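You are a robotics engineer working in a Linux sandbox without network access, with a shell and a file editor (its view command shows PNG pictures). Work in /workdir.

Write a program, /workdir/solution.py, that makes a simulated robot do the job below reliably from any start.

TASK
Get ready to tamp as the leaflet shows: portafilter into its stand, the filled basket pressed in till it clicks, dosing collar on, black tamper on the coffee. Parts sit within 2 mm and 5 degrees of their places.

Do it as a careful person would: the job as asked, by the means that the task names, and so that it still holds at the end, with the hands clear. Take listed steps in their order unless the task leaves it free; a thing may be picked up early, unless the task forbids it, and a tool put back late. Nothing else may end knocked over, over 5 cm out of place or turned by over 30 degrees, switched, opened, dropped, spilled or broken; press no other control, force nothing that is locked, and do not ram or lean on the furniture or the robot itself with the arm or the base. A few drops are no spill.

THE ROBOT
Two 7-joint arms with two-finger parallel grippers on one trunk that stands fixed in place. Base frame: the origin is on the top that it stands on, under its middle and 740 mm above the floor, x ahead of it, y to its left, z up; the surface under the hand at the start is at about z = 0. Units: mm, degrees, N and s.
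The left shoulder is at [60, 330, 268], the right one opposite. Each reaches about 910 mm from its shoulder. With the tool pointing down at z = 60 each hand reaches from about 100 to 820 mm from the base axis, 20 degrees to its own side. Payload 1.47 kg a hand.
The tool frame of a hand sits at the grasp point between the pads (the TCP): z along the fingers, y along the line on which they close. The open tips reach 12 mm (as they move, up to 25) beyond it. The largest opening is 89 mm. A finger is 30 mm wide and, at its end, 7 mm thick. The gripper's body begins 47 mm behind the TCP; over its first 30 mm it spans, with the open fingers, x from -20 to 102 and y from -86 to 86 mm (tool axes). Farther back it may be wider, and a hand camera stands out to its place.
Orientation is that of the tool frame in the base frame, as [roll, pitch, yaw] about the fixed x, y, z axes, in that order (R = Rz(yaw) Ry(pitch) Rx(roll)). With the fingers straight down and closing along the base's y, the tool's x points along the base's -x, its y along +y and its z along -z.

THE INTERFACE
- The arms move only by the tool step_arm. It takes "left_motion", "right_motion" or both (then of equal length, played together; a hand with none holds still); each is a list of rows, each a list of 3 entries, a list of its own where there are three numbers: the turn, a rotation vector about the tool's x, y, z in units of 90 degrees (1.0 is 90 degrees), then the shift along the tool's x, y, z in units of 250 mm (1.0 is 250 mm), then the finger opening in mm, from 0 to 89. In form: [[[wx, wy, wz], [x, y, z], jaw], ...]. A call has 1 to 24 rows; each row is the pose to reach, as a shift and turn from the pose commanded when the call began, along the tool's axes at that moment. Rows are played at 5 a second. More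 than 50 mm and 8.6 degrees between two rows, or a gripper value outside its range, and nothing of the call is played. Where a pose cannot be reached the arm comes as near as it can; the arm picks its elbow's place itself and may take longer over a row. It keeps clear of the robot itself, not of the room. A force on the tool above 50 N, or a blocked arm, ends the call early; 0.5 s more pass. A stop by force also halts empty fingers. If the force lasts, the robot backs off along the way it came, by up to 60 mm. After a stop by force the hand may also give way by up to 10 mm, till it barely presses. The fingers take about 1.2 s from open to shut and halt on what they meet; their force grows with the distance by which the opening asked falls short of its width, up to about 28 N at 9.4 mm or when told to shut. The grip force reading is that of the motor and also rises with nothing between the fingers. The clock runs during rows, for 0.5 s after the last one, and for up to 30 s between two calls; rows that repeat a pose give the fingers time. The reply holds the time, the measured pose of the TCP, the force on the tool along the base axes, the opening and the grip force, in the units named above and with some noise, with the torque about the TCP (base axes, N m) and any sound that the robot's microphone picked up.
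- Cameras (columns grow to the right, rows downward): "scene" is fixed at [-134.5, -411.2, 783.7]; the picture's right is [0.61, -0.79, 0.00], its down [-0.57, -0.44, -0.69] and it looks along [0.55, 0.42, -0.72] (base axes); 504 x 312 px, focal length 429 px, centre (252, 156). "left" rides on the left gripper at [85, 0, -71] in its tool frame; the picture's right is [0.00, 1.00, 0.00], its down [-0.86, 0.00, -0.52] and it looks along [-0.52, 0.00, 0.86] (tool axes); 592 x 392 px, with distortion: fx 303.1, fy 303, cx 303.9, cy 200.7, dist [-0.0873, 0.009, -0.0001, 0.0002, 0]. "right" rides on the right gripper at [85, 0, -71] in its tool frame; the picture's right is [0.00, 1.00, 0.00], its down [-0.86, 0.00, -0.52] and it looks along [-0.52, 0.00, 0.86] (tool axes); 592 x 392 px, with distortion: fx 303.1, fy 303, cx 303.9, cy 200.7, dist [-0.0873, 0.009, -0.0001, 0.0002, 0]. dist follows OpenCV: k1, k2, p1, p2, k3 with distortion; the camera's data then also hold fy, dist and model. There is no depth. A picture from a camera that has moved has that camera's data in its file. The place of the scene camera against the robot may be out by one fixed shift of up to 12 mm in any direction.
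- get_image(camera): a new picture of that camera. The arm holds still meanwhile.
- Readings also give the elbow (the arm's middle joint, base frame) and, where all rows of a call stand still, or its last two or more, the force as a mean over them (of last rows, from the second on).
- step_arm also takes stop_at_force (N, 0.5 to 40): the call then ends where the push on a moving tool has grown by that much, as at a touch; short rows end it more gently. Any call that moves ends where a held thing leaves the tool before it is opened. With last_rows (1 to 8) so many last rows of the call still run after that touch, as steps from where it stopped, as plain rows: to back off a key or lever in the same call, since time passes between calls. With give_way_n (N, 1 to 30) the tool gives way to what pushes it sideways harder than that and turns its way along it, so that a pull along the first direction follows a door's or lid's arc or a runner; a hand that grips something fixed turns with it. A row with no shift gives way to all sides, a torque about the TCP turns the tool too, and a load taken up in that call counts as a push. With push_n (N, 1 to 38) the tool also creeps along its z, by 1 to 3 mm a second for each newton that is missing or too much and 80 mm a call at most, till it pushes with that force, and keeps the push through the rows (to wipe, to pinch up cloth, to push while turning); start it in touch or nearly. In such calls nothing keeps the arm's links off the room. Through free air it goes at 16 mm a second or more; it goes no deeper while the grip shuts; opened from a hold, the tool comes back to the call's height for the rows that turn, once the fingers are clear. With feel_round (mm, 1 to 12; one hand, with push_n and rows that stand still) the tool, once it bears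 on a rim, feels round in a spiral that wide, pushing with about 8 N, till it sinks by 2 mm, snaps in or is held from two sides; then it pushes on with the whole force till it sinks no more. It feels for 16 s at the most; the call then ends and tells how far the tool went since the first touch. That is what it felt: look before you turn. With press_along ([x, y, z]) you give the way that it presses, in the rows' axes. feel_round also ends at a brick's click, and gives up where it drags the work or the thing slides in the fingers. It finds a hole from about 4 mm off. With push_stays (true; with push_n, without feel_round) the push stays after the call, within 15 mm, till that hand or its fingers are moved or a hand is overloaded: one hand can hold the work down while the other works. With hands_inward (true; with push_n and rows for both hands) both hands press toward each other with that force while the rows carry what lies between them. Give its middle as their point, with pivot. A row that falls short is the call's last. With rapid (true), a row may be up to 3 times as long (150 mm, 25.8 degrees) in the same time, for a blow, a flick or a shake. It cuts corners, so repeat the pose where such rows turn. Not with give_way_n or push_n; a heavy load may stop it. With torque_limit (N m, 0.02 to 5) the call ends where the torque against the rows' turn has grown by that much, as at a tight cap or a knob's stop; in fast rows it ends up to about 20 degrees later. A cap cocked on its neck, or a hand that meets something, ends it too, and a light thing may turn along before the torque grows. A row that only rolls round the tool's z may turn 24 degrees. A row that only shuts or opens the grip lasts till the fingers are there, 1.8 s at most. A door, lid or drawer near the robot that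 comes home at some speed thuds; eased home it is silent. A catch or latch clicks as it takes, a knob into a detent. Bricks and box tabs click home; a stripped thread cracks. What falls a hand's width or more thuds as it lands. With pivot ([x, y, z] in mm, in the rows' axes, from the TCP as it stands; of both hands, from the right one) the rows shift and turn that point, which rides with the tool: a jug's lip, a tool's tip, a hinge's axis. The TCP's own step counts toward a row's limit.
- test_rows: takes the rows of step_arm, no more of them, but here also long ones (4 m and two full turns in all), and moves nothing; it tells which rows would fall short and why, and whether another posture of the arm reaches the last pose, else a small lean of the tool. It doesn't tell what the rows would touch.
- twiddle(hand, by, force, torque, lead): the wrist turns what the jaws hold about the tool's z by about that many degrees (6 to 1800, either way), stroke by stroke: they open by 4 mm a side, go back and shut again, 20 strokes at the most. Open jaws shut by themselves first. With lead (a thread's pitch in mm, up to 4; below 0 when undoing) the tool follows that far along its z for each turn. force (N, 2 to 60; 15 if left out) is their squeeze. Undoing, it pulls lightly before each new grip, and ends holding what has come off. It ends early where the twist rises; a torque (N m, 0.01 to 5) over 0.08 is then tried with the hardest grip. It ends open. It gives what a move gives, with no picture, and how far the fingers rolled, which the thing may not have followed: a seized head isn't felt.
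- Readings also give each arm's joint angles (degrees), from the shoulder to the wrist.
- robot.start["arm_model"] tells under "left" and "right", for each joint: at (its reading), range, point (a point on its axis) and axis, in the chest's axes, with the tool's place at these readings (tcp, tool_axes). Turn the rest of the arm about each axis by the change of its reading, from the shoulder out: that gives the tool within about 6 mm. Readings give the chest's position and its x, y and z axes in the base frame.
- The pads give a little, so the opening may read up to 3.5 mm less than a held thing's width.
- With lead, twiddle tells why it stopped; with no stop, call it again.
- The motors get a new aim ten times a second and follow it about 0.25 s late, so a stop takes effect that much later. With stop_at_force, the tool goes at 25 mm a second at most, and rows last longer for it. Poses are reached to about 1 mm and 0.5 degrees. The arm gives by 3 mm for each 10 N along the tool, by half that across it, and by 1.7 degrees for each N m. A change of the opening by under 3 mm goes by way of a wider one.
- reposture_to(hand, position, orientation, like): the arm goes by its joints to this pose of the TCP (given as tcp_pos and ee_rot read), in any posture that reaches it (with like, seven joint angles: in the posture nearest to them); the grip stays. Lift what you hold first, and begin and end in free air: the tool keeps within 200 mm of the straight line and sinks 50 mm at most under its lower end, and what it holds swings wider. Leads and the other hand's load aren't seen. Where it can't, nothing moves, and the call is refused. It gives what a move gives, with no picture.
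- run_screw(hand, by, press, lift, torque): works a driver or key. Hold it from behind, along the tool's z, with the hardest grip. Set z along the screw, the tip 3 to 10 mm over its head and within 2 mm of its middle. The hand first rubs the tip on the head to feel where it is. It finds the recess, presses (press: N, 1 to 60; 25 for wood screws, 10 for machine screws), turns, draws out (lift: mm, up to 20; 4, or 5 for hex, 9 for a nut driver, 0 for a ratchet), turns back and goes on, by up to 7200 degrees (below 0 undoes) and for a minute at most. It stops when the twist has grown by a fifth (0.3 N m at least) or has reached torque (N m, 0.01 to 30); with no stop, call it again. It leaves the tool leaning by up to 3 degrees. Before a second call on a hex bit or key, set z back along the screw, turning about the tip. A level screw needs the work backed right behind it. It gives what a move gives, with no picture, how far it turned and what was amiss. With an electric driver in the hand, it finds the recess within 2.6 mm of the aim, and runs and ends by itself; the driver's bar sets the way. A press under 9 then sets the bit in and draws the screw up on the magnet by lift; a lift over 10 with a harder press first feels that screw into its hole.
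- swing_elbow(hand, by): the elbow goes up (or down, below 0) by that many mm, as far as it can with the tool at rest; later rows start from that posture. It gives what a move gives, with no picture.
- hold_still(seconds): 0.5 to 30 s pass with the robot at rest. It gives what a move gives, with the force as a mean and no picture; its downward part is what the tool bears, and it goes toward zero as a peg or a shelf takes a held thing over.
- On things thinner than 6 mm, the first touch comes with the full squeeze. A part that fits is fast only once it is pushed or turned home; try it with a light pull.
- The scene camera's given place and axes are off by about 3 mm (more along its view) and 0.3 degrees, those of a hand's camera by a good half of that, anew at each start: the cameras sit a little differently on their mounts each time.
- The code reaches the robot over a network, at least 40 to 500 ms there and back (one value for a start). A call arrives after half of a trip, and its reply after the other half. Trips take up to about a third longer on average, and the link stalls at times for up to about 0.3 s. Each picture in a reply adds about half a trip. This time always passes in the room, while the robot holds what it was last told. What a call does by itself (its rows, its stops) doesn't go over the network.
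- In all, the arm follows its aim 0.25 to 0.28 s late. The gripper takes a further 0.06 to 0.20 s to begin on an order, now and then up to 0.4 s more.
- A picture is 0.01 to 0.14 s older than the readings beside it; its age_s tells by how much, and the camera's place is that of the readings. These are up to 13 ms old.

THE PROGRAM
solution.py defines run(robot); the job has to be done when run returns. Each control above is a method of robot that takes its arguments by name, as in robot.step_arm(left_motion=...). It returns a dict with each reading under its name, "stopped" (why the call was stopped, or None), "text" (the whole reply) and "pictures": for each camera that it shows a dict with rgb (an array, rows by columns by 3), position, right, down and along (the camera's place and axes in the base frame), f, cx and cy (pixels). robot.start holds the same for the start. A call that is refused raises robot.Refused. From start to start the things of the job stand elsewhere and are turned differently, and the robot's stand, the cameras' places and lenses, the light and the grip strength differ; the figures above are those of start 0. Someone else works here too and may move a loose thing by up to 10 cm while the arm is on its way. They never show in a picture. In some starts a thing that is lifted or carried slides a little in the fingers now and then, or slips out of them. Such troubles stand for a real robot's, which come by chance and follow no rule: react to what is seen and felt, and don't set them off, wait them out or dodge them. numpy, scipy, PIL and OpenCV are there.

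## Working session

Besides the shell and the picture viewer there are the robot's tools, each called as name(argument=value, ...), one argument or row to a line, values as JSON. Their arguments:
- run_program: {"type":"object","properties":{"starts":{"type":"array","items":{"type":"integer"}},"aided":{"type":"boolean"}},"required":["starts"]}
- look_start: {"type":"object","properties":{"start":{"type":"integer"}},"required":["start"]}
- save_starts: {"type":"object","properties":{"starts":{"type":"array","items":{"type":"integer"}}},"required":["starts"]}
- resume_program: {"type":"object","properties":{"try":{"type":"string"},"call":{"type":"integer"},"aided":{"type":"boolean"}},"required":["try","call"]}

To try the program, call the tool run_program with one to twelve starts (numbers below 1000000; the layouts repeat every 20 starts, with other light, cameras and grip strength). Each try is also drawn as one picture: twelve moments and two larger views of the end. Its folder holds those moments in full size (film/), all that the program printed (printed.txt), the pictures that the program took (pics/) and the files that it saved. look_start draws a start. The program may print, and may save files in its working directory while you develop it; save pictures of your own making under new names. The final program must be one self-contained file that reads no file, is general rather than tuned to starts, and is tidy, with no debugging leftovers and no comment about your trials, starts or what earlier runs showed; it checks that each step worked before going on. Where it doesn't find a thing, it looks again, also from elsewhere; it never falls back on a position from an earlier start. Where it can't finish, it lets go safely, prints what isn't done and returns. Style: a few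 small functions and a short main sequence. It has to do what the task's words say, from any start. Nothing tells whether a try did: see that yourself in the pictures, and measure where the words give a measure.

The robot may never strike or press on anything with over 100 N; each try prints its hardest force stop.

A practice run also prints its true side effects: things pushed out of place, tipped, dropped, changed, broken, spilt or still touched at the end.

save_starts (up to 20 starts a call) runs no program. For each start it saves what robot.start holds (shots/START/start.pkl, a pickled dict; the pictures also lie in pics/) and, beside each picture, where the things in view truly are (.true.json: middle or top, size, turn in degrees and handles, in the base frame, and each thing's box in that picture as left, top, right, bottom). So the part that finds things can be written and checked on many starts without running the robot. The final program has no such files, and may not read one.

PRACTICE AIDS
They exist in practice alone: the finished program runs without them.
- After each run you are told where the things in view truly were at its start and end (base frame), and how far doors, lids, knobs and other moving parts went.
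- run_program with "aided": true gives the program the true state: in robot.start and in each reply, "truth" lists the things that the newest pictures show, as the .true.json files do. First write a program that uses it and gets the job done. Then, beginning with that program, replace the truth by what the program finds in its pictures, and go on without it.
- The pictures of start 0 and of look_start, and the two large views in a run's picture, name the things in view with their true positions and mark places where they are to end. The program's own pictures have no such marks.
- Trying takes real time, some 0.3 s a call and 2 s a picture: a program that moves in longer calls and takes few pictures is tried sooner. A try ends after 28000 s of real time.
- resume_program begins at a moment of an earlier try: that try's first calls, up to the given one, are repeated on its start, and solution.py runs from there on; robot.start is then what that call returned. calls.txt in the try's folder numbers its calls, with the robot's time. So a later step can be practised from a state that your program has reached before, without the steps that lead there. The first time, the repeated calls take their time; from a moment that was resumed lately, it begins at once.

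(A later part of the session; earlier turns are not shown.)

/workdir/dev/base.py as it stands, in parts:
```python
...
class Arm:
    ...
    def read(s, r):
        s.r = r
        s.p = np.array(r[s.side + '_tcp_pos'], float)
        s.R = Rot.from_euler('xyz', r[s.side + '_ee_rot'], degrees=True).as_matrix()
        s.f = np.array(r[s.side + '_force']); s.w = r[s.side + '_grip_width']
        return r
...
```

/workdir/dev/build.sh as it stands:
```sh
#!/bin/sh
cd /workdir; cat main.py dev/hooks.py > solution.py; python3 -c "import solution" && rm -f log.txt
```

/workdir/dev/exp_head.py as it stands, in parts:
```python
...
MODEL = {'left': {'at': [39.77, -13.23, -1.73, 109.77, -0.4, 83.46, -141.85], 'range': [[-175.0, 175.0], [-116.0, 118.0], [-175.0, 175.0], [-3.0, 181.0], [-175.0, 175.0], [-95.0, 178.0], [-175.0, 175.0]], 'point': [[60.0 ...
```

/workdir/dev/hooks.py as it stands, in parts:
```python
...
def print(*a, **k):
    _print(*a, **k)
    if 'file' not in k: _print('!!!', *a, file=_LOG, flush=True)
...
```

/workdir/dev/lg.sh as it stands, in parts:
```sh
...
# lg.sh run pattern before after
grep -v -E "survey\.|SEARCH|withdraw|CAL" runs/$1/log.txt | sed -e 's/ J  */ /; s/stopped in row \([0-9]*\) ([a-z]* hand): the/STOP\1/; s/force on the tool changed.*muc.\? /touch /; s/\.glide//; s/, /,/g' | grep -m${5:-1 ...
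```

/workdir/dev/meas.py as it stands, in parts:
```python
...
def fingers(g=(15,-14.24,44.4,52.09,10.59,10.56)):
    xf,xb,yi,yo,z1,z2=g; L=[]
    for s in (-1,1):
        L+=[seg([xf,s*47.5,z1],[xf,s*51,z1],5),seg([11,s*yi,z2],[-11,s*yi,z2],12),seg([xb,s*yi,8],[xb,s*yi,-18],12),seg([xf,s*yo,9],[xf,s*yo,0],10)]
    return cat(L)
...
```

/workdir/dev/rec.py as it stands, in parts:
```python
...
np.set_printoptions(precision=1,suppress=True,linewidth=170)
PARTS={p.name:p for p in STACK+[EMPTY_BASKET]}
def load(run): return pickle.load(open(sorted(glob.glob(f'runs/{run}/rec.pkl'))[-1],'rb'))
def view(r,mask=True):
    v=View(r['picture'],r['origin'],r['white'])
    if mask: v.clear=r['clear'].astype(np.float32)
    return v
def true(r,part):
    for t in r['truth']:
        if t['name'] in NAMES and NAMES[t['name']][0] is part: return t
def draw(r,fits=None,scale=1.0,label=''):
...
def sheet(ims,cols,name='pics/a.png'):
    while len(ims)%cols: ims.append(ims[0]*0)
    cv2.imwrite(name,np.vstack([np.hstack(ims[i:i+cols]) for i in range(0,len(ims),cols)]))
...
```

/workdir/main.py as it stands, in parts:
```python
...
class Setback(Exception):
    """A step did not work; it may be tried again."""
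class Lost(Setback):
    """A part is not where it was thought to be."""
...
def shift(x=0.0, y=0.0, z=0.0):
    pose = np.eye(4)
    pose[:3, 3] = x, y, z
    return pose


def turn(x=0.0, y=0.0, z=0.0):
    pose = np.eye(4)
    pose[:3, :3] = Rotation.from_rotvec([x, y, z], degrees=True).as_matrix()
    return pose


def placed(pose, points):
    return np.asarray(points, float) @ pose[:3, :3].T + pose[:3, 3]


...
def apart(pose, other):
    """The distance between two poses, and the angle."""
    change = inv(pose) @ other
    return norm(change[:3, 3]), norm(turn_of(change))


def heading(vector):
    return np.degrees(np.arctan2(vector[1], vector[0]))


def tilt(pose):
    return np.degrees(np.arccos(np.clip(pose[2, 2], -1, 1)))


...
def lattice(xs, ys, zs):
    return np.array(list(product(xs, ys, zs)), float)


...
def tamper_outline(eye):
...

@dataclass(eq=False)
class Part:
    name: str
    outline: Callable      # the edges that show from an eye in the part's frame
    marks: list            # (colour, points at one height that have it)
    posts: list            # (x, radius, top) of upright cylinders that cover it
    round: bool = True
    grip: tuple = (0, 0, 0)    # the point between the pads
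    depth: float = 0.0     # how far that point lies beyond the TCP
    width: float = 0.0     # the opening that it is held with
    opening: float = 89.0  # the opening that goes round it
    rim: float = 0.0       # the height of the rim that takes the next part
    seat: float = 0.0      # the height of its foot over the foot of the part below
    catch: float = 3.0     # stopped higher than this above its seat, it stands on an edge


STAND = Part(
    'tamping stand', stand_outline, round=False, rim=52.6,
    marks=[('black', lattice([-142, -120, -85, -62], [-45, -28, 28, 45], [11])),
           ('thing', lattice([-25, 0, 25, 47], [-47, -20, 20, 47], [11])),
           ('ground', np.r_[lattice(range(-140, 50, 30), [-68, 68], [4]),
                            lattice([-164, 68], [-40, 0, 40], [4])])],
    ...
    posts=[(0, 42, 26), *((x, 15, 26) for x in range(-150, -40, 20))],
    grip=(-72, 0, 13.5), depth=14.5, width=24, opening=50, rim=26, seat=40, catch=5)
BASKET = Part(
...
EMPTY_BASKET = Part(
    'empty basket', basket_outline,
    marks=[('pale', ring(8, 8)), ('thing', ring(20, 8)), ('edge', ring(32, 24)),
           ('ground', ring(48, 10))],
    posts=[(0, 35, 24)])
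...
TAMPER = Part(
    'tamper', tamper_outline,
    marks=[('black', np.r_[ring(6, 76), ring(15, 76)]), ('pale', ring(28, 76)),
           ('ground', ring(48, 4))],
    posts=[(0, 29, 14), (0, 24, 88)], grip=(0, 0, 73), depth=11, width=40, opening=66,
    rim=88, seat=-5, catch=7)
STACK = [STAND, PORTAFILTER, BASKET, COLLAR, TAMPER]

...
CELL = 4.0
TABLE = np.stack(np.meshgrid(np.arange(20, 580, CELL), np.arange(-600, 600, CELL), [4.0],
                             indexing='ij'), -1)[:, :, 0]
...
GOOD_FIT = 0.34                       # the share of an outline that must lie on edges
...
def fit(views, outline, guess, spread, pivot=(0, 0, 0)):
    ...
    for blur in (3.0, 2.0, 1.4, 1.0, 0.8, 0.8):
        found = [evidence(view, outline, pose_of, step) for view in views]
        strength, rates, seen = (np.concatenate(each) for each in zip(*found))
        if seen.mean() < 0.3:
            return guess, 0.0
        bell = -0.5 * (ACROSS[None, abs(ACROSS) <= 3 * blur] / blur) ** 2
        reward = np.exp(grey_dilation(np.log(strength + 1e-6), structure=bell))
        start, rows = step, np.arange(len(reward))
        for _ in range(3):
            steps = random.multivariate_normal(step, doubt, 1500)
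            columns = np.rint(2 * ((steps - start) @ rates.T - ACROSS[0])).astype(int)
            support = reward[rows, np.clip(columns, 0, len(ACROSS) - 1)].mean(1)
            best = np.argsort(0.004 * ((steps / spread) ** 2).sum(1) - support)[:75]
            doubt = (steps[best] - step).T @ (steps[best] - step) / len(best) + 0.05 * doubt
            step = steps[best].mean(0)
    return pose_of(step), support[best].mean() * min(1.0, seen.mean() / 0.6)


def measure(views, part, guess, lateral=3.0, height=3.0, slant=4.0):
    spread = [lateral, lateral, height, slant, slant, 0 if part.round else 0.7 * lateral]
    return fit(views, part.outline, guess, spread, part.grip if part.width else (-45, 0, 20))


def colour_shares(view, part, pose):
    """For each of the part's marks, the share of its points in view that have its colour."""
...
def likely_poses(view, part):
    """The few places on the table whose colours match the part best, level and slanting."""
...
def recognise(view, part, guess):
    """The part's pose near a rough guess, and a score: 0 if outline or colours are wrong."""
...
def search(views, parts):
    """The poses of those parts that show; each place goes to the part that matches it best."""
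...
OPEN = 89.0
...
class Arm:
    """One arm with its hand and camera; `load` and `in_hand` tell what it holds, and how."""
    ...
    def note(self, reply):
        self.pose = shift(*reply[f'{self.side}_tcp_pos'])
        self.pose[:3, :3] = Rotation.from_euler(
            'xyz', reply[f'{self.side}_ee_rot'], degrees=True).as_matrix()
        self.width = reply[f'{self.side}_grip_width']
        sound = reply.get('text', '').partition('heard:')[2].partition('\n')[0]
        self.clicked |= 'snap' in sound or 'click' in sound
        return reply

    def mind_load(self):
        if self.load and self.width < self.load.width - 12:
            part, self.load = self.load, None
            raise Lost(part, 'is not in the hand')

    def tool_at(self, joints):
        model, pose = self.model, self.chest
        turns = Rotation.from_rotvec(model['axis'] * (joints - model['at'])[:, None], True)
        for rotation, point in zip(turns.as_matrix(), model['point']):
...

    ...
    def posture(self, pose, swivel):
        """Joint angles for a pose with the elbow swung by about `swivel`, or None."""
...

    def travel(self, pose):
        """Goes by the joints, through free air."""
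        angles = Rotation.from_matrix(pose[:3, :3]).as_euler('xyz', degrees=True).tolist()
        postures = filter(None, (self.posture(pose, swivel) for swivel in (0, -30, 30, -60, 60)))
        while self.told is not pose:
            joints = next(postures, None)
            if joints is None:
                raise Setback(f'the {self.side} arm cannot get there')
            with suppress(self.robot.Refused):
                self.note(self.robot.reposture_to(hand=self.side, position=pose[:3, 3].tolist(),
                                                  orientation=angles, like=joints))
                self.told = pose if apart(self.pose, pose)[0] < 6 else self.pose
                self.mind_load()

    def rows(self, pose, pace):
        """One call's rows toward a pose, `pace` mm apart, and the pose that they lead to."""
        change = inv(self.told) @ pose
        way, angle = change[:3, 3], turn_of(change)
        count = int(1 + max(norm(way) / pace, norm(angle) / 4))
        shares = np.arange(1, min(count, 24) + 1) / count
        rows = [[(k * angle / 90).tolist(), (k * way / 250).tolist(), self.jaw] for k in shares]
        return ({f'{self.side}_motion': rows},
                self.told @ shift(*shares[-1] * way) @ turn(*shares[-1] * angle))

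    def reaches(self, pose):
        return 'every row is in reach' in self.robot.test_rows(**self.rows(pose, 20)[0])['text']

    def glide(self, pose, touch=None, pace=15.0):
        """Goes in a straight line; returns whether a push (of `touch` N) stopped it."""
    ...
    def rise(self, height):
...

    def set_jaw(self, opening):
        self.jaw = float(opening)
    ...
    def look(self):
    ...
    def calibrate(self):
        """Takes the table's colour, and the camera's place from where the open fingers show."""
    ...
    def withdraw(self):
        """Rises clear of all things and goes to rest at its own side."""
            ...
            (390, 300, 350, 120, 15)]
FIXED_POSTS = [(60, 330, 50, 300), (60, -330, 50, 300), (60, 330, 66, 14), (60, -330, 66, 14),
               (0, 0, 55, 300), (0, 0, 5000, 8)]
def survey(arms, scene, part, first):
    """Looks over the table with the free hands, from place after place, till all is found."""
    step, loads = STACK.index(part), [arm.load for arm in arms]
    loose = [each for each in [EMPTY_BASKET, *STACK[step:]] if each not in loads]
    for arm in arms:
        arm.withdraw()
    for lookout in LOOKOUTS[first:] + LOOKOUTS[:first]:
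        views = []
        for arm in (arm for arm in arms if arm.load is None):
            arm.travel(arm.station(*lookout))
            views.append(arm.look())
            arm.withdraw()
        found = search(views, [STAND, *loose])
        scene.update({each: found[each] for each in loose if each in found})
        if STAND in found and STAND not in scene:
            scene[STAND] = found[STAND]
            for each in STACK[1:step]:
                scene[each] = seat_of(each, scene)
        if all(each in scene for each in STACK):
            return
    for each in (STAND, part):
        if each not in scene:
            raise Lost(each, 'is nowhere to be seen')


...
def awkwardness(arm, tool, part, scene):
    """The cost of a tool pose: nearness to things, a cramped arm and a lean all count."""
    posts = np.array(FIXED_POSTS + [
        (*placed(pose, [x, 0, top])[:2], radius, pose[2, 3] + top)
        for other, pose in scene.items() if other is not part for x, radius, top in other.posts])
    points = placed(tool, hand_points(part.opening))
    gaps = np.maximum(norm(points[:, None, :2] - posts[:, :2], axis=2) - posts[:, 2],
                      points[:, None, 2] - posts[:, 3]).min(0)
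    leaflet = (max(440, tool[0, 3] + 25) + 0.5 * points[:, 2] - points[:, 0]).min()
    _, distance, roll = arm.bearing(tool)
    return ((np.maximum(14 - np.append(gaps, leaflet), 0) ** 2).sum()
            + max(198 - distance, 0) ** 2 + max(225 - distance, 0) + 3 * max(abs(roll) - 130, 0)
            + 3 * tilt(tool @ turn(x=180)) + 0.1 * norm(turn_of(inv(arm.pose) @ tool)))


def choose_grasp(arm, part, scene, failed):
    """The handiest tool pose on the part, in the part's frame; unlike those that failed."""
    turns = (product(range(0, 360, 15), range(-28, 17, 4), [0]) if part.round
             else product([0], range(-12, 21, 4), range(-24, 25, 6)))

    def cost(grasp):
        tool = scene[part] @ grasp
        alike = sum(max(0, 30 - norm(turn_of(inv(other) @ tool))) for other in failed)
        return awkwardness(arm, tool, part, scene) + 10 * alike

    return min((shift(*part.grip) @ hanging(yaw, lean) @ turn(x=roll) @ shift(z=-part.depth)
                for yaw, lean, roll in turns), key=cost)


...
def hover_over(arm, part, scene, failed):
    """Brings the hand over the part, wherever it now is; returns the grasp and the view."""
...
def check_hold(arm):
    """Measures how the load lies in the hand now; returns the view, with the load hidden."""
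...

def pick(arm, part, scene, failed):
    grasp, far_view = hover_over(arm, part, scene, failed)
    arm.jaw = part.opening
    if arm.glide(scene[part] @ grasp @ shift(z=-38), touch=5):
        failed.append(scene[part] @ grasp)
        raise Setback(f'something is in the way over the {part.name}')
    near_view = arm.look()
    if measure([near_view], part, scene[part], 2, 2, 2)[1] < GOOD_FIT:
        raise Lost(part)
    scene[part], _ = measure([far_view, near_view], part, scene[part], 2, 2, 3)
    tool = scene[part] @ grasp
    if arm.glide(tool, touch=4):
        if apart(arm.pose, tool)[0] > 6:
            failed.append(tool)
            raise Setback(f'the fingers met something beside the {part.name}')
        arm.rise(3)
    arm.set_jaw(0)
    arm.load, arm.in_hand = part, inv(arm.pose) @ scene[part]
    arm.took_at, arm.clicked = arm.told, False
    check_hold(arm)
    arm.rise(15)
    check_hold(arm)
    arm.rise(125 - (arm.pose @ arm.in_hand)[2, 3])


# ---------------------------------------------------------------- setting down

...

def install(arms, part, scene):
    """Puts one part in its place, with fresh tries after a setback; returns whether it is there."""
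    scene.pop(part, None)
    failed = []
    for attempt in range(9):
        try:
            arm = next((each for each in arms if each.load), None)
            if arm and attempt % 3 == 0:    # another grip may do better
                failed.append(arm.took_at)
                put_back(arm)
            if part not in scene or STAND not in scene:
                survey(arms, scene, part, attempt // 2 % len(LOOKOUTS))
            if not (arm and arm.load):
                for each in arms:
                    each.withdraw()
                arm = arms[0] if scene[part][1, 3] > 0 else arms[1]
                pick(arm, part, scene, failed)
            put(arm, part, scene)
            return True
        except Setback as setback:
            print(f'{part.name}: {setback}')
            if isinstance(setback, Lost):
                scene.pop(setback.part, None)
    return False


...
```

View /workdir/pics/a.png

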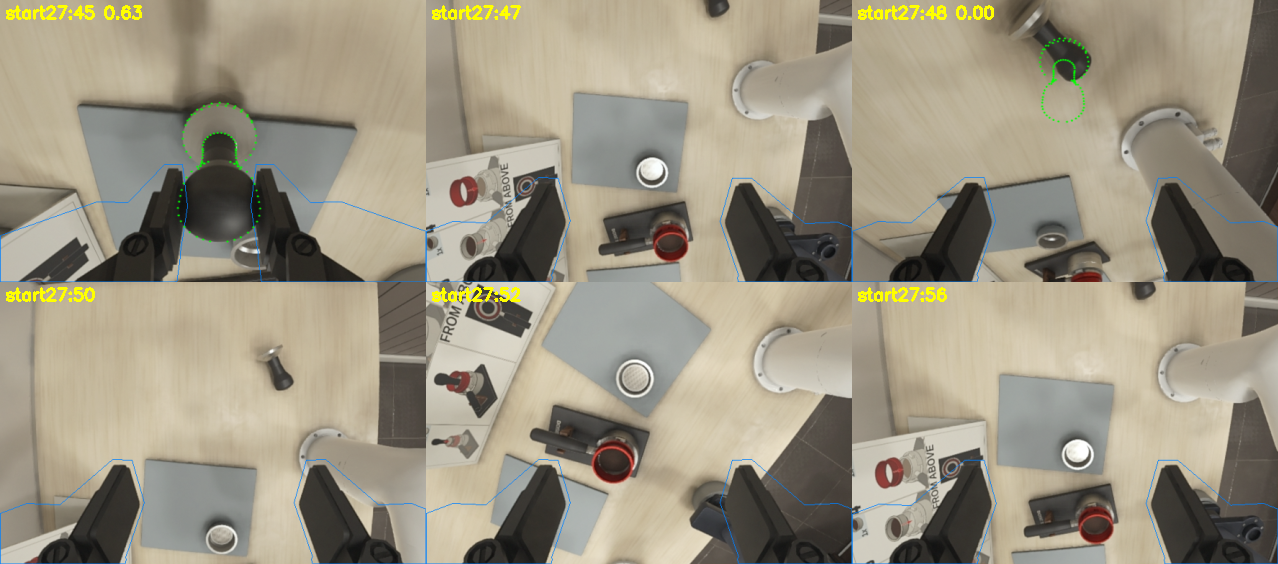

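```bash
cd /workdir; python3 - <<'E'
s=open('main.py').read()
def rep(a,b,n=1):
    global s
    assert s.count(a)==n,(s.count(a),a)
    s=s.replace(a,b)
rep('''@dataclass(eq=False)
class Part:''','''def toppled_outline(eye):
    lying = shift(z=20.7) @ turn(y=-96.5) @ shift(z=-73)
    return [placed(lying, curve) for curve in tamper_outline(placed(inv(lying), eye))]


@dataclass(eq=False)
class Part:''')
rep('''    depth: float = 0.0     # how far''','''    angles: tuple = (range(0, 360, 15), range(-28, 17, 4), [0])    # the tool's yaw, lean, roll
    depth: float = 0.0     # how far''')
rep('''    grip=(-72, 0, 13.5), depth=14.5, width=24, opening=50, rim=26, seat=40, catch=5)''',
'''    grip=(-72, 0, 13.5), angles=([0], range(-12, 21, 4), range(-24, 25, 6)),
    depth=14.5, width=24, opening=50, rim=26, seat=40, catch=5)''')
rep('''STACK = [STAND''','''TOPPLED = Part(
    'toppled tamper', toppled_outline, round=False,
    marks=[('black', np.r_[lattice([-8, 0, 8], [-11, 0, 11], [21]),
                           lattice([20, 30, 40], [-4, 4], [21])]),
           ('ground', np.r_[lattice([-20, 0, 20, 35], [-34, 34], [12]),
                            lattice([-34, 104], [-12, 0, 12], [12])]),
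           ('edge', lattice([70], range(-24, 25, 8), [29]))],
    posts=[(0, 21, 41), (50, 35, 58)], grip=(0, 0, 20.7),
    angles=([0, 180], range(-24, 25, 6), range(-18, 19, 6)), depth=12, width=40, opening=66)
STACK = [STAND''')
rep('''np.arange(20, 580, CELL), np.arange(-600, 600, CELL)''','''np.arange(-60, 600, CELL), np.arange(-700, 700, CELL)''')
rep('''        self.width = reply[f'{self.side}_grip_width']
''','''        self.width = reply[f'{self.side}_grip_width']
        self.joints = reply[f'{self.side}_joint angles']
''')
rep('''        """Goes by the joints, through free air."""''','''        """Goes by the joints, through free air; with a load, at a gentle pace."""''')
rep('''            with suppress(self.robot.Refused):
                self.note(self.robot.reposture_to(''','''            if self.load:
                heights = np.linspace(self.told[2, 3], pose[2, 3], 5)
                for height, between in zip(heights[1:], np.linspace(self.joints, joints, 5)[1:]):
                    station = self.tool_at(between)
                    self.glide(shift(z=height - station[2, 3]) @ station, pace=20)
            with suppress(self.robot.Refused):
                self.note(self.robot.reposture_to(''')
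rep('''norm(angle) / 4))''','''norm(angle) / 6))''')
rep('''    loose = [each for each in [EMPTY_BASKET, *STACK[step:]] if each not in loads]
''','''    loose = [each for each in [EMPTY_BASKET, *STACK[step:]] if each not in loads]
    loose += [TOPPLED] if part is TAMPER and part in loose else []
''')
rep('''        if all(each in scene for each in STACK):
            return
''','''        if all(each in scene for each in STACK):
            scene.pop(TOPPLED, None)
            return
        if STAND in scene and TOPPLED in scene:
            return
''')
rep('''    turns = (product(range(0, 360, 15), range(-28, 17, 4), [0]) if part.round
             else product([0], range(-12, 21, 4), range(-24, 25, 6)))

''','')
rep('''for yaw, lean, roll in turns)''','''for yaw, lean, roll in product(*part.angles))''')
a=s.index('def pick(arm'); b=s.index('# ---------------------------------------------------------------- setting down')
s=s[:a]+'''def reach_round(arm, part, scene, failed):
    """Brings the open fingers down on both sides of the part."""
    def descend(tool):
        touched = arm.glide(tool, touch=4.5)
        if apart(arm.pose, tool)[0] > 6:
            failed.append(tool)
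            raise Setback(f'the fingers do not get round the {part.name}')
        if touched:
            arm.rise(3)

    grasp, far_view = hover_over(arm, part, scene, failed)
    arm.jaw = part.opening
    descend(scene[part] @ grasp @ shift(z=-38))
    near_view = arm.look()
    if measure([near_view], part, scene[part], 2, 2, 2)[1] < GOOD_FIT:
        raise Lost(part)
    scene[part], _ = measure([far_view, near_view], part, scene[part], 2, 2, 3)
    descend(scene[part] @ grasp)


def pick(arm, part, scene, failed):
    reach_round(arm, part, scene, failed)
    arm.set_jaw(0)
    arm.load, arm.in_hand = part, inv(arm.pose) @ scene[part]
    arm.took_at, arm.clicked = arm.told, False
    check_hold(arm)
    arm.rise(115 - (arm.pose @ arm.in_hand)[2, 3])
    check_hold(arm)


def stand_up(arm, scene, failed):
    """Swings the toppled tamper up about the edge of its foot, the knob loose in the fingers."""
    reach_round(arm, TOPPLED, scene, failed)
    lying, start = scene.pop(TOPPLED), arm.told
    hinge, knob = lying @ shift(x=68), placed(lying, TOPPLED.grip)
    arm.set_jaw(TOPPLED.width - 3)
    for angle in range(15, 91, 15):
        way = placed(hinge @ turn(y=angle) @ inv(hinge), knob) - knob
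        if arm.glide(shift(*way) @ start, touch=10):
            break
    arm.set_jaw(OPEN)


'''+s[b:]
rep('''            if not (arm and arm.load):
                for each in arms:
                    each.withdraw()
                arm = arms[0] if scene[part][1, 3] > 0 else arms[1]
                pick(arm, part, scene, failed)
''','''            if TOPPLED in scene:
                stand_up(nearer_arm(arms, scene[TOPPLED]), scene, failed)
                continue
            if not (arm and arm.load):
                arm = nearer_arm(arms, scene[part])
                pick(arm, part, scene, failed)
''')
rep('''def install(arms''','''def nearer_arm(arms, pose):
    """Clears both arms from the table; returns the one on the side of this pose."""
    for arm in arms:
        arm.withdraw()
    return arms[0] if pose[1, 3] > 0 else arms[1]


def install(arms''')
open('main.py','w').write(s)
h=open('dev/hooks.py').read()
open('dev/rec.py','w').write(open('dev/rec.py').read().replace('STACK+[EMPTY_BASKET]','STACK+[EMPTY_BASKET,TOPPLED]')) if 0 else None
E
sed -i 's/STACK+\[EMPTY_BASKET\]/STACK+[EMPTY_BASKET,TOPPLED]/' dev/rec.py
cat > dev/t_top.py <<'E'
import sys; sys.path.insert(0,'dev')
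from rec import *
import time
R=load('018_start27'); ims=[]
for i in (47,48,50,56,57):
    r=R[i]; v=view(r); t=time.time()
    res=[(recognise(v,TOPPLED,g),g) for g in likely_poses(v,TOPPLED)]
    for (p,sc),g in res: print(i,'guess',g[:3,3],round(heading(g[:,0])),'->',p[:3,3],round(heading(p[:,0])),f'tilt {tilt(p):.1f} score {sc:.2f}',np.round(colour_shares(v,TOPPLED,p),2)*10)
    f=search([v],[STAND,EMPTY_BASKET,TAMPER,TOPPLED]); print({k.name:p[:3,3] for k,p in f.items()},round(time.time()-t,1))
    if res: (p,sc),g=max(res,key=lambda x:x[0][1]); ims.append(draw(r,[dict(part=TOPPLED.name,pose=p,sup=sc)],1.0,str(i))[:260,200:520])
print(true(R[50],TAMPER)); sheet(ims,4)
E
python3 dev/t_top.py
```

```text
47 guess [392. -16.   4.] 90 -> [390.2 -21.    1.3] 93 tilt 0.5 score 0.00 [9.3 7.1 0.6]
47 guess [280. -60.   4.] 156 -> [282.6 -53.1   7.5] 154 tilt 1.4 score 0.00 [9.4 5.3 9.8]
47 guess [236. -68.   4.] 84 -> [235.7 -60.8   7. ] 84 tilt 2.3 score 0.00 [8.6 5.6 4. ]
{'empty basket': array([ 294.7, -154.1,    8.2]), 'tamping stand': array([257.2,  -4.8,   0.2]), 'tamper': array([ 176.6, -487.6,    8.1])} 4.3
48 guess [ 296. -200.    4.] 90 -> [ 296.9 -201.4    4.2] 88 tilt 1.4 score 0.00 [8.4 7.  9.7]
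48 guess [224. -56.   4.] -84 -> [224.8 -57.7   0.8] -84 tilt 2.0 score 0.00 [9.9 6.2 4.5]
48 guess [ 164. -488.    4.] -66 -> [ 164.  -492.    -0.8] -63 tilt 2.4 score 1.51 [9.9 9.9 7.8]
{'toppled tamper': array([ 164. , -492. ,   -0.8]), 'tamping stand': array([255.3,  -7.2,   1.1])} 4.2
50 guess [ 168. -488.    4.] -72 -> [ 165.4 -489.     4.1] -65 tilt 1.4 score 1.39 [9.8 9.9 7.1]
50 guess [ 188. -544.    4.] 108 -> [ 196.  -542.5    1. ] 112 tilt 2.8 score 0.00 [5.7 9.9 7.4]
50 guess [ 308. -192.    4.] 102 -> [ 309.2 -201.4   -0.2] 102 tilt 3.0 score 0.00 [3.1 8.7 6.7]
{'empty basket': array([ 296.4, -151.1,    5. ]), 'toppled tamper': array([ 165.4, -489. ,    4.1])} 4.0
56 guess [384. -16.   4.] 90 -> [389.  -21.4   1.8] 91 tilt 0.7 score 0.00 [9.3 7.1 1. ]
56 guess [280. -60.   4.] 156 -> [283.  -49.1   6.6] 154 tilt 2.5 score 0.00 [8.3 5.  9.9]
56 guess [236. -68.   4.] 84 -> [235.9 -60.4   7.4] 84 tilt 2.6 score 0.00 [8.4 5.7 4.1]
{'empty basket': array([ 294.8, -153.8,    8.3]), 'tamping stand': array([256.6,  -3.9,   0. ]), 'tamper': array([ 175.9, -488.1,    8. ])} 4.3
57 guess [ 284. -200.    4.] 72 -> [ 292.  -202.2    5.2] 70 tilt 2.2 score 0.00 [7.4 7.7 9.9]
57 guess [224. -60.   4.] -84 -> [225.2 -61.    0.8] -81 tilt 1.4 score 0.00 [9.7 5.9 4.8]
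57 guess [ 164. -488.    4.] -66 -> [ 164.4 -493.6    1.6] -63 tilt 3.6 score 1.35 [9.9 9.9 3.3]
{'toppled tamper': array([ 164.4, -493.6,    1.6]), 'tamping stand': array([255.4,  -6.1,   1.3])} 4.1
{'name': 'black tamper', 'centre': [177.0, -516.0, 24.0], 'size': [57.0, 57.0, 88.0], 'yaw': -169.0, 'tilt': 97, 'foot_top_z': [-19.0, 67.0]}
```

View /workdir/pics/a.png

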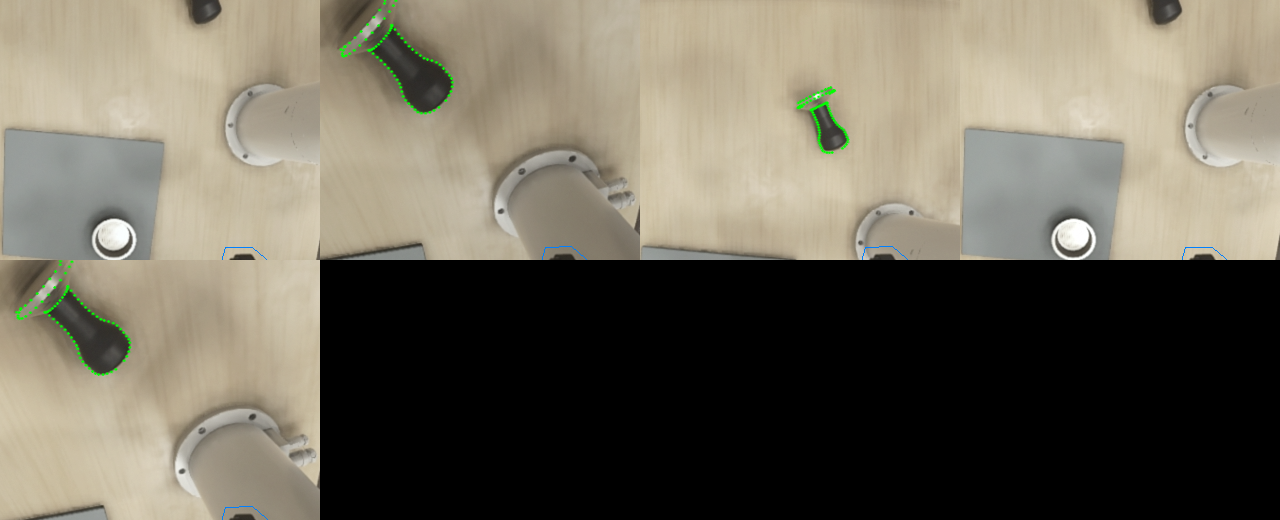

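```bash
cd /workdir; sed -i 's/    for _ in range(3):\n        k, i, j/X/' main.py; python3 - <<'E'
s=open('main.py').read()
a="    for _ in range(3):\n        k, i, j"
assert s.count(a)==1
open('main.py','w').write(s.replace(a,"    for _ in range(4):\n        k, i, j"))
E
grep "^MODEL" dev/exp_head.py > dev/model.py
cat > dev/e3.py <<'E'

def run(robot):
    robot.start.setdefault('arm_model', MODEL)
    arms, scene = [Arm(robot, 'left'), Arm(robot, 'right')], {}
    for arm in arms:
        arm.withdraw(); arm.calibrate()
    print(install(arms, TAMPER, scene))
    for arm in arms: arm.withdraw()
E
cat main.py dev/model.py dev/e3.py dev/hooks.py > solution.py; sed -n 211,215p runs/018_start27/calls.txt | cut -c1-120
```

```text
211 340.8 s step_arm
212 341.6 s step_arm
213 342.7 s step_arm
214 344.8 s step_arm
215 346.1 s reposture_to
```

resume_program(
  try="runs/018_start27",
  call=213,
  aided=true,
)

```text
start 27: the program ran to its end; ended at 663 s after 179 calls; force stops 7, the hardest at 65 N; side effects: none; picture: runs/020_start27/film.png
truly, at the start (base frame, mm): tamping stand middle [301.0, 6.0, 28.0], turned 103.0 degrees; bottomless portafilter middle [240.0, 248.0, 21.0], turned 26.0 degrees; dosing collar middle [430.0, -167.0, 22.0], turned 41.0 degrees; black tamper middle [341.0, -304.0, 52.0], turned -163.0 degrees; filled coffee basket middle [218.0, -299.0, 20.0], turned 178.0 degrees; tamping leaflet middle [608.0, -17.0, 133.0], turned -93.0 degrees; tamping parts board middle [332.0, 227.0, 4.0], turned -83.0 degrees; tamping fittings board middle [350.0, -209.0, 4.0], turned -95.0 degrees; empty filter basket middle [295.0, -152.0, 20.0], turned -95.0 degrees
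truly, at the end (base frame, mm): tamping stand middle [301.0, 6.0, 28.0], turned 103.0 degrees; bottomless portafilter middle [318.0, 9.0, 53.0], turned 103.0 degrees; dosing collar middle [255.0, -6.0, 75.0], turned 39.0 degrees; black tamper middle [255.0, -6.0, 100.0], turned -75.0 degrees; green t-shirt middle [252.0, 633.0, 44.0], its own corners (two of the hem, then the upper outer ends) [[244.0, 727.0, 4.0], [271.0, 623.0, 2.0], [123.0, 714.0, 12.0], [312.0, 702.0, 1.0]], the middle of its top edge [220.0, 523.0, 4.0], 12% lying open; tamping parts board middle [332.0, 227.0, 4.0], turned -83.0 degrees; tamping fittings board middle [350.0, -209.0, 4.0], turned -95.0 degrees
tamper: the tamper is no longer where it was
tamper: the tamper is no longer where it was
tamper: the tamper is no longer where it was
True
```

```bash
cd /workdir; grep -v -E "survey\.|withdraw|CAL|basket|stand \[|stand None" runs/020_start27/log.txt | sed -e 's/ J  */ /; s/stopped in row \([0-9]*\) ([a-z]* hand): the/STOP\1/; s/force on the tool changed.*muc.\? /touch /; s/\.glide//; s/, /,/g' | cut -c1-190 | head -75
```

```text
   SEARCH [0,1] tamper [ 176.4 -486.2    8.3] ERR [  4.8  36.6  27.4   0.  -85.5]
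   SEARCH [0,1] toppled tamper None
15 367.0 pick.reach_round.hover_over.travel r [185.2,-476.1,215.7] [175.5,5.4,-106.0] F [-1.2,-0.1,-0.7] w 0.0 [-51,-54,0,159,2,82,54]  
   FIT hover_over [2] tamper 0.00 [ 173.6 -493.7   10.5] tilt 17.1 moved [8.3 5.8] ERR [  3.5  33.2  28.6   0.  -79.9]
   SEARCH [2] tamper None
!!! tamper: the tamper is no longer where it was
   SEARCH [3,4] tamper [ 176.1 -486.9    9. ] ERR [  4.7  36.4  28.    0.  -85. ]
   SEARCH [3,4] toppled tamper None
28 396.1 pick.reach_round.hover_over.travel r [186.2,-475.1,215.9] [175.9,5.0,-107.0] F [0.3,-0.3,0.3] w 88.9 [-51,-54,0,159,2,82,56]  
   FIT hover_over [5] tamper 0.00 [ 173.5 -493.7   10.7] tilt 17.0 moved [7.5 5.8] ERR [  2.2  33.8  28.8   0.  -80. ]
   SEARCH [5] tamper None
!!! tamper: the tamper is no longer where it was
   SEARCH [6,7] tamper None
   SEARCH [6,7] toppled tamper [ 165.  -489.4    3.5] ERR None
41 422.6 stand_up.reach_round.hover_over.travel r [166.3,-490.6,161.0] [178.5,5.7,-64.7] F [0.0,0.4,-0.7] w 88.9 [-55,-53,0,168,-1,71,9]  
   FIT hover_over [8] toppled tamper 1.23 [ 163.6 -492.3    1.5] tilt 3.0 moved [3.8 2.7] ERR None
44 test_rows every row is in reach
45 428.4 stand_up.reach_round.descend r [167.6,-493.3,71.8] [177.9,4.1,-63.3] F [-0.4,-0.1,-0.4] w 66.2 
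   FIT reach_round [9] toppled tamper 0.56 [ 162.6 -491.     0.6] tilt 2.7 moved [1.8 0.6] ERR None
   FIT reach_round [8,9] toppled tamper 0.54 [ 163.3 -492.2    1.4] tilt 2.9 moved [0.3 0.2] ERR None
48 432.2 stand_up.reach_round.descend r [163.6,-491.2,34.1] [178.1,3.8,-63.3] F [-0.2,-0.2,1.0] w 66.2 
49 434.1 stand_up.set_jaw r [164.0,-491.7,33.8] [178.0,3.8,-63.1] F [0.5,-0.9,0.1] w 40.5 
50 435.5 stand_up r [168.0,-498.1,51.5] [178.0,3.8,-63.1] F [-0.8,0.4,-1.0] w 40.5 
51 436.9 stand_up r [173.4,-507.5,65.5] [178.0,3.9,-63.0] F [0.4,-0.3,-1.7] w 40.5 
52 438.3 stand_up r [180.3,-519.5,77.4] [178.0,3.9,-63.1] F [0.2,0.2,-1.8] w 40.5 
53 439.7 stand_up r [188.4,-535.5,83.7] [178.0,4.0,-63.1] F [-0.6,0.7,-2.3] w 39.9 
54 441.1 stand_up r [197.2,-552.0,86.5] [178.0,3.9,-63.0] F [-0.5,0.9,-1.9] w 39.9 
55 442.5 stand_up r [206.1,-569.7,88.3] [178.0,3.7,-63.1] F [0.4,0.2,5.2] w 39.9 
56 444.6 stand_up.set_jaw r [206.3,-569.9,88.5] [178.0,3.8,-63.1] F [-0.7,0.4,0.7] w 88.2 
   SEARCH [10,11] tamper [ 227.4 -590.7    5.3] ERR [1.2 1.3 5.3 0.  0.2]
   SEARCH [10,11] toppled tamper None
67 468.1 pick.reach_round.hover_over.travel r [226.7,-591.1,214.4] [-179.7,0.4,-90.2] F [-0.1,0.2,0.0] w 88.2 [-56,-31,-1,148,0,63,33]  
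   FIT hover_over [12] tamper 1.35 [ 226.2 -598.1    2.9] tilt 4.2 moved [8.  4.3] ERR [-0.1 -3.   2.7  0.   4.2]
70 test_rows every row is in reach
71 473.8 pick.reach_round.descend r [225.3,-589.3,124.4] [-179.8,-4.2,-90.1] F [-0.2,0.1,0.1] w 65.8 
   FIT reach_round [13] tamper 0.03 [ 224.  -598.1    2.9] tilt 4.1 moved [2.2 0.1] ERR [54.8 79.1  2.8  0.   4.1]
!!! tamper: the tamper is no longer where it was
   SEARCH [14,15] tamper None
   SEARCH [14,15] toppled tamper None
   SEARCH [16,17] tamper None
   SEARCH [16,17] toppled tamper None
   SEARCH [18,19] tamper None
   SEARCH [18,19] toppled tamper None
   SEARCH [20,21] tamper [ 169.3 -674.7   13.6] ERR [ 8.9 11.5 11.   0.  19.7]
   SEARCH [20,21] toppled tamper None
109 556.3 pick.reach_round.hover_over.travel r [185.8,-652.1,218.8] [178.5,-2.3,-119.8] F [4.8,15.9,4.6] w 88.4 [-68,-24,1,142,-2,62,54]  
   FIT hover_over [22] tamper 0.00 [ 164.  -682.4   14.7] tilt 24.4 moved [9.5 4.9] ERR [ 6.4  5.8 10.8  0.  24.4]
   SEARCH [22] tamper [ 179.  -654.5  -10.3] ERR [  6.2  11.4 -11.2   0.   11.8]
112 561.0 pick.reach_round.hover_over.travel r [179.1,-663.3,203.6] [-179.4,-8.5,-120.8] F [10.3,33.5,14.1] w 88.4 [-70,-25,2,147,-7,53,57]  
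113 562.5 pick.reach_round.hover_over.travel r [180.4,-663.9,203.5] [-178.8,-8.3,-121.0] F [9.4,31.9,12.2] w 88.4 [-42,-28,-24,147,-21,55,69]  
114 564.6 pick.reach_round.hover_over.travel r [177.6,-663.5,202.1] [-179.5,-8.7,-120.4] F [13.9,35.8,12.4] w 88.4 [-98,-29,29,147,10,53,44]  
115 567.1 pick.reach_round.hover_over.travel r [163.7,-666.3,248.7] [-175.4,-7.3,-123.5] F [-0.1,-0.3,0.6] w 88.4 [-19,-43,-42,142,-35,69,81] stopped (right hand): the force on the tool pass
116 570.0 pick.reach_round.hover_over.travel r [177.0,-657.1,239.9] [179.0,-5.4,-120.4] F [-0.3,0.0,0.6] w 88.4 [-121,-39,45,140,24,68,29] stopped (right hand): the force on the tool passed 
117 572.0 pick.reach_round.hover_over.travel r [169.6,-661.8,227.9] [-172.0,-10.8,-101.7] F [-4.9,30.2,6.5] w 88.4 [-84,-34,10,151,10,50,20] stopped (right hand): the force on the tool passe
118 574.1 pick.reach_round.hover_over.travel r [174.1,-660.8,219.1] [-170.4,-10.7,-97.1] F [-10.3,40.0,11.8] w 88.4 [-58,-35,-14,153,-6,47,28] stopped (right hand): the force on the tool pas
119 575.7 pick.reach_round.hover_over.travel r [166.1,-663.2,212.4] [-173.8,-12.9,-94.3] F [0.0,-3.3,0.0] w 88.4 [-92,-35,18,154,16,47,8] stopped (right hand): the force on the tool passed i
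120 578.5 pick.reach_round.hover_over.travel r [171.7,-658.2,249.2] [-170.6,-10.2,-92.4] F [0.7,-0.2,0.0] w 88.4 [-26,-48,-40,147,-30,61,44] stopped (right hand): the force on the tool passe
121 581.4 pick.reach_round.hover_over.travel r [175.7,-651.9,247.8] [-178.1,-6.4,-91.0] F [-1.2,2.6,-0.1] w 88.4 [-125,-46,44,142,34,71,-9] stopped (right hand): the force on the tool passed
122 584.7 pick.reach_round.hover_over.travel r [172.9,-668.0,197.4] [-178.6,0.4,59.1] F [-0.2,0.8,-0.6] w 88.4 [-68,-19,-2,142,-2,59,-128]  ['stops so far: 7,the hardest at 65 N']
123 ['stops so far: 7,the hardest at 65 N']
   FIT hover_over [23] tamper 0.00 [ 175.4 -653.    -8.4] tilt 15.6 moved [4.4 4.6] ERR [  3.4   9.6 -10.    0.   15.6]
   SEARCH [23] tamper [ 169.2 -675.1    1.2] ERR [ 0.4 -1.   1.2  0.   0.2]
125 588.6 pick.reach_round.hover_over.travel r [169.7,-674.9,209.9] [179.8,0.3,45.0] F [-0.6,0.3,-0.6] w 88.4 [-70,-20,-2,140,-1,60,-116]  ['stops so far: 7,the hardest at 65 N']
126 ['stops so far: 7,the hardest at 65 N']
   FIT hover_over [24] tamper 1.44 [ 169.3 -675.5    1.4] tilt 1.0 moved [0.4 0.8] ERR [ 0.8 -0.8  1.4  0.   1. ]
128 test_rows every row is in reach
129 594.3 pick.reach_round.descend r [170.6,-674.2,123.6] [180.0,0.7,45.1] F [0.1,0.4,0.9] w 65.5 ['stops so far: 7,the hardest at 65 N']
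130 ['stops so far: 7,the hardest at 65 N']
   FIT reach_round [25] tamper 0.53 [ 169.7 -674.5    1.1] tilt 0.6 moved [1.1 1.6] ERR [ 0.4 -0.8  1.1  0.   0.6]
   FIT reach_round [24,25] tamper 0.55 [ 169.3 -674.6    1.3] tilt 0.5 moved [0.8 0.8] ERR [ 0.6 -0.6  1.3  0.   0.5]
132 598.0 pick.reach_round.descend r [169.9,-675.4,84.6] [-179.6,0.4,45.1] F [0.1,1.1,0.1] w 65.5 ['stops so far: 7,the hardest at 65 N']
133 599.4 pick.set_jaw r [170.1,-675.1,84.6] [-179.7,0.4,45.2] F [0.0,-0.2,0.5] w 40.5 ['stops so far: 7,the hardest at 65 N']
134 ['stops so far: 7,the hardest at 65 N']
   FIT check_hold [26] tamper 0.52 [ 170.  -675.3    1.3] tilt 0.3 moved [1.  0.8] ERR [-0.2 -0.4  1.3  0.   0.3]
136 603.1 pick.rise r [170.0,-675.0,198.6] [-179.7,0.4,45.2] F [-0.9,-0.6,-2.4] w 40.5 ['stops so far: 7,the hardest at 65 N']
```

```bash
cd /workdir; python3 dev/rec.py 3 0.72 020_start27:11,12,21,22,23,24; ls start0/pics; ls shots | head -30
```

```text
000_left.json
000_left.png
000_right.json
000_right.png
000_scene.json
000_scene.png
0
1
10
11
12
13
14
15
16
17
18
19
2
3
4
5
6
7
8
9
```

View /workdir/pics/a.png

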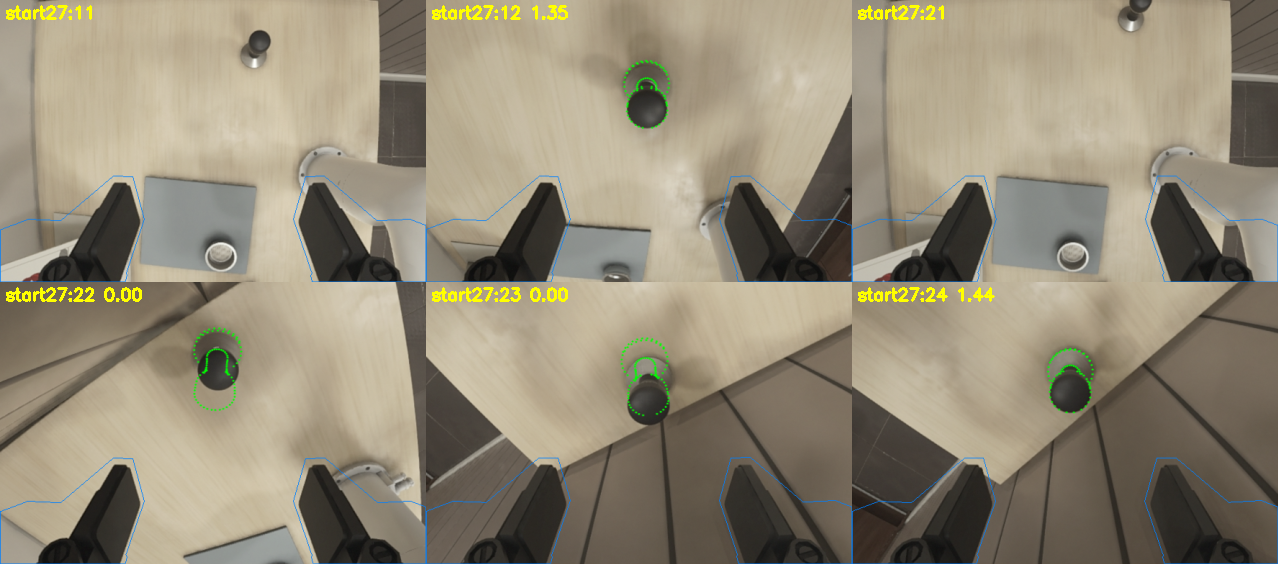

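View /workdir/runs/020_start27/film.png

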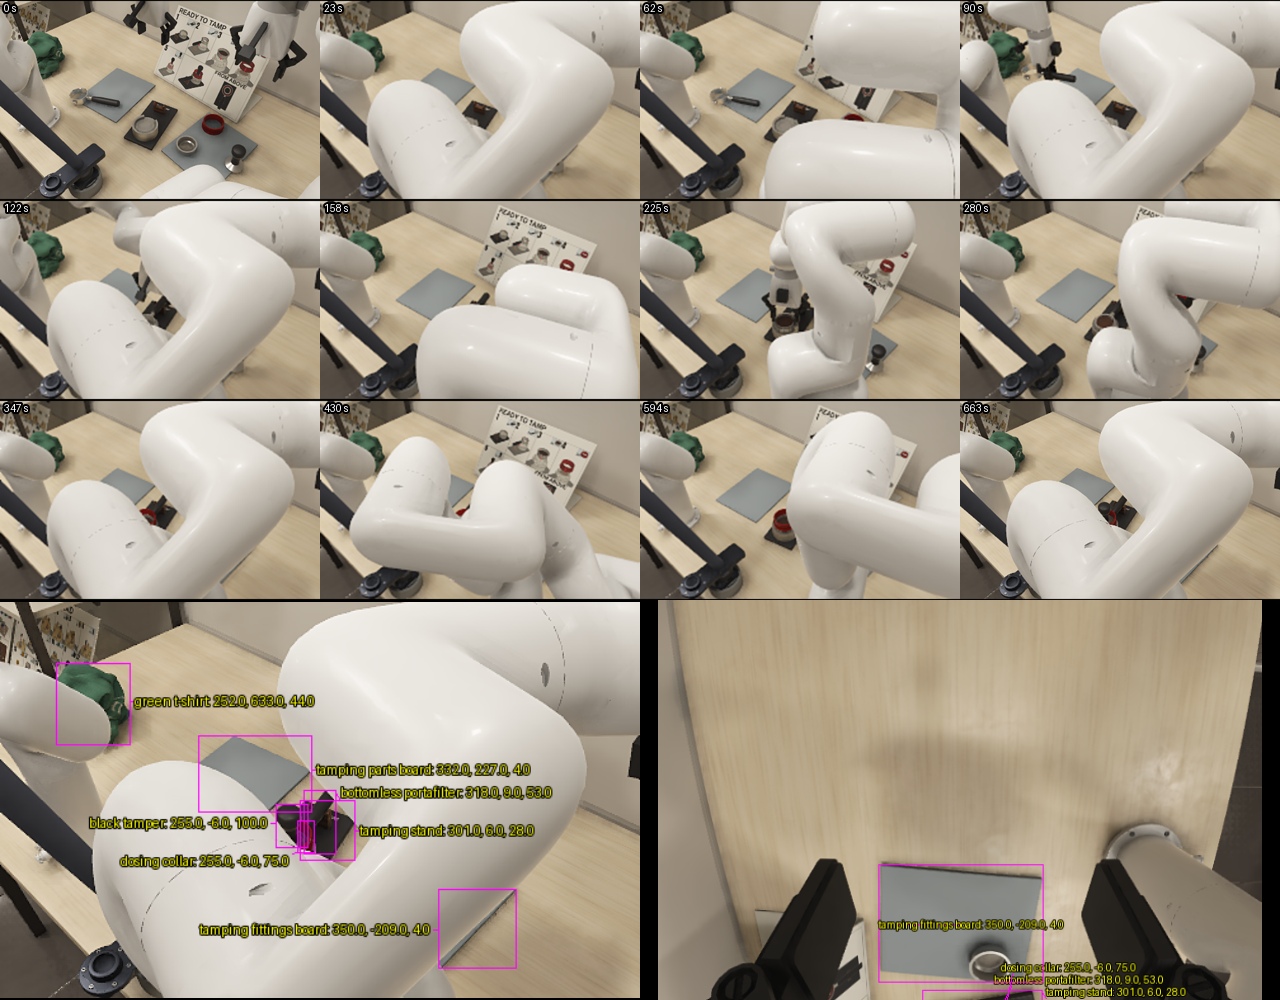

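```bash
cd /workdir; python3 - <<'E'
s=open('main.py').read()
def rep(a,b,n=1):
    global s
    assert s.count(a)==n,(s.count(a),a)
    s=s.replace(a,b)
a=s.index('    def travel(self'); b=s.index('    def rows(self')
s=s[:a]+'''    def travel(self, pose):
        """Goes by the joints, through free air."""
        angles = Rotation.from_matrix(pose[:3, :3]).as_euler('xyz', degrees=True).tolist()
        for joints in filter(None, (self.posture(pose, by) for by in (0, -30, 30, -60, 60))):
            if self.load:
                self.carry(joints, pose[2, 3])
            with suppress(self.robot.Refused):
                self.note(self.robot.reposture_to(hand=self.side, position=pose[:3, 3].tolist(),
                                                  orientation=angles, like=joints))
                self.told = pose if apart(self.pose, pose)[0] < 6 else self.pose
                self.mind_load()
                if self.told is pose and self.force < 12:
                    return
                break
        raise Setback(f'the {self.side} arm cannot get there')

    def carry(self, joints, height):
        """Takes the load along the joints' way at a gentle pace, without sagging."""
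        heights = np.linspace(self.told[2, 3], height, 5)
        for between, z in zip(np.linspace(self.joints, joints, 5)[1:], heights[1:]):
            waypoint = self.tool_at(between)
            waypoint[2, 3] = z
            if self.glide(waypoint, pace=20):
                raise Setback(f'the {self.side} arm met something')

'''+s[b:]
rep('''        self.joints = reply[f'{self.side}_joint angles']
''','''        self.force = norm(reply[f'{self.side}_force'])
        self.joints = reply[f'{self.side}_joint angles']
''')
rep('''    leaflet = (max(440, tool[0, 3] + 25) + 0.5 * points[:, 2] - points[:, 0]).min()
''','''    fence = np.maximum(FENCE, abs(tool[:2, 3]) + 25) + points[:, 2:] * [0.5, 0]
    gaps = np.append(gaps, (fence - abs(points[:, :2])).min(0))
''')
rep('''np.maximum(14 - np.append(gaps, leaflet), 0)''','''np.maximum(14 - gaps, 0)''')
rep('''FIXED_POSTS = [''','''FENCE = (440, 580)    # ahead of it the leaflet leans, to the sides there may be walls
FIXED_POSTS = [''')
rep('''            break
    arm.set_jaw(OPEN)
''','''            break
    arm.set_jaw(OPEN)
    scene[TAMPER] = shift(*placed(hinge, [29, 0, 0]))
''')
rep('''scene, failed)
                continue
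''','''scene, failed)
''')
rep("range(9):","range(12):")
open('main.py','w').write(s)
E
dev/build.sh
```

```text
(no output)
```

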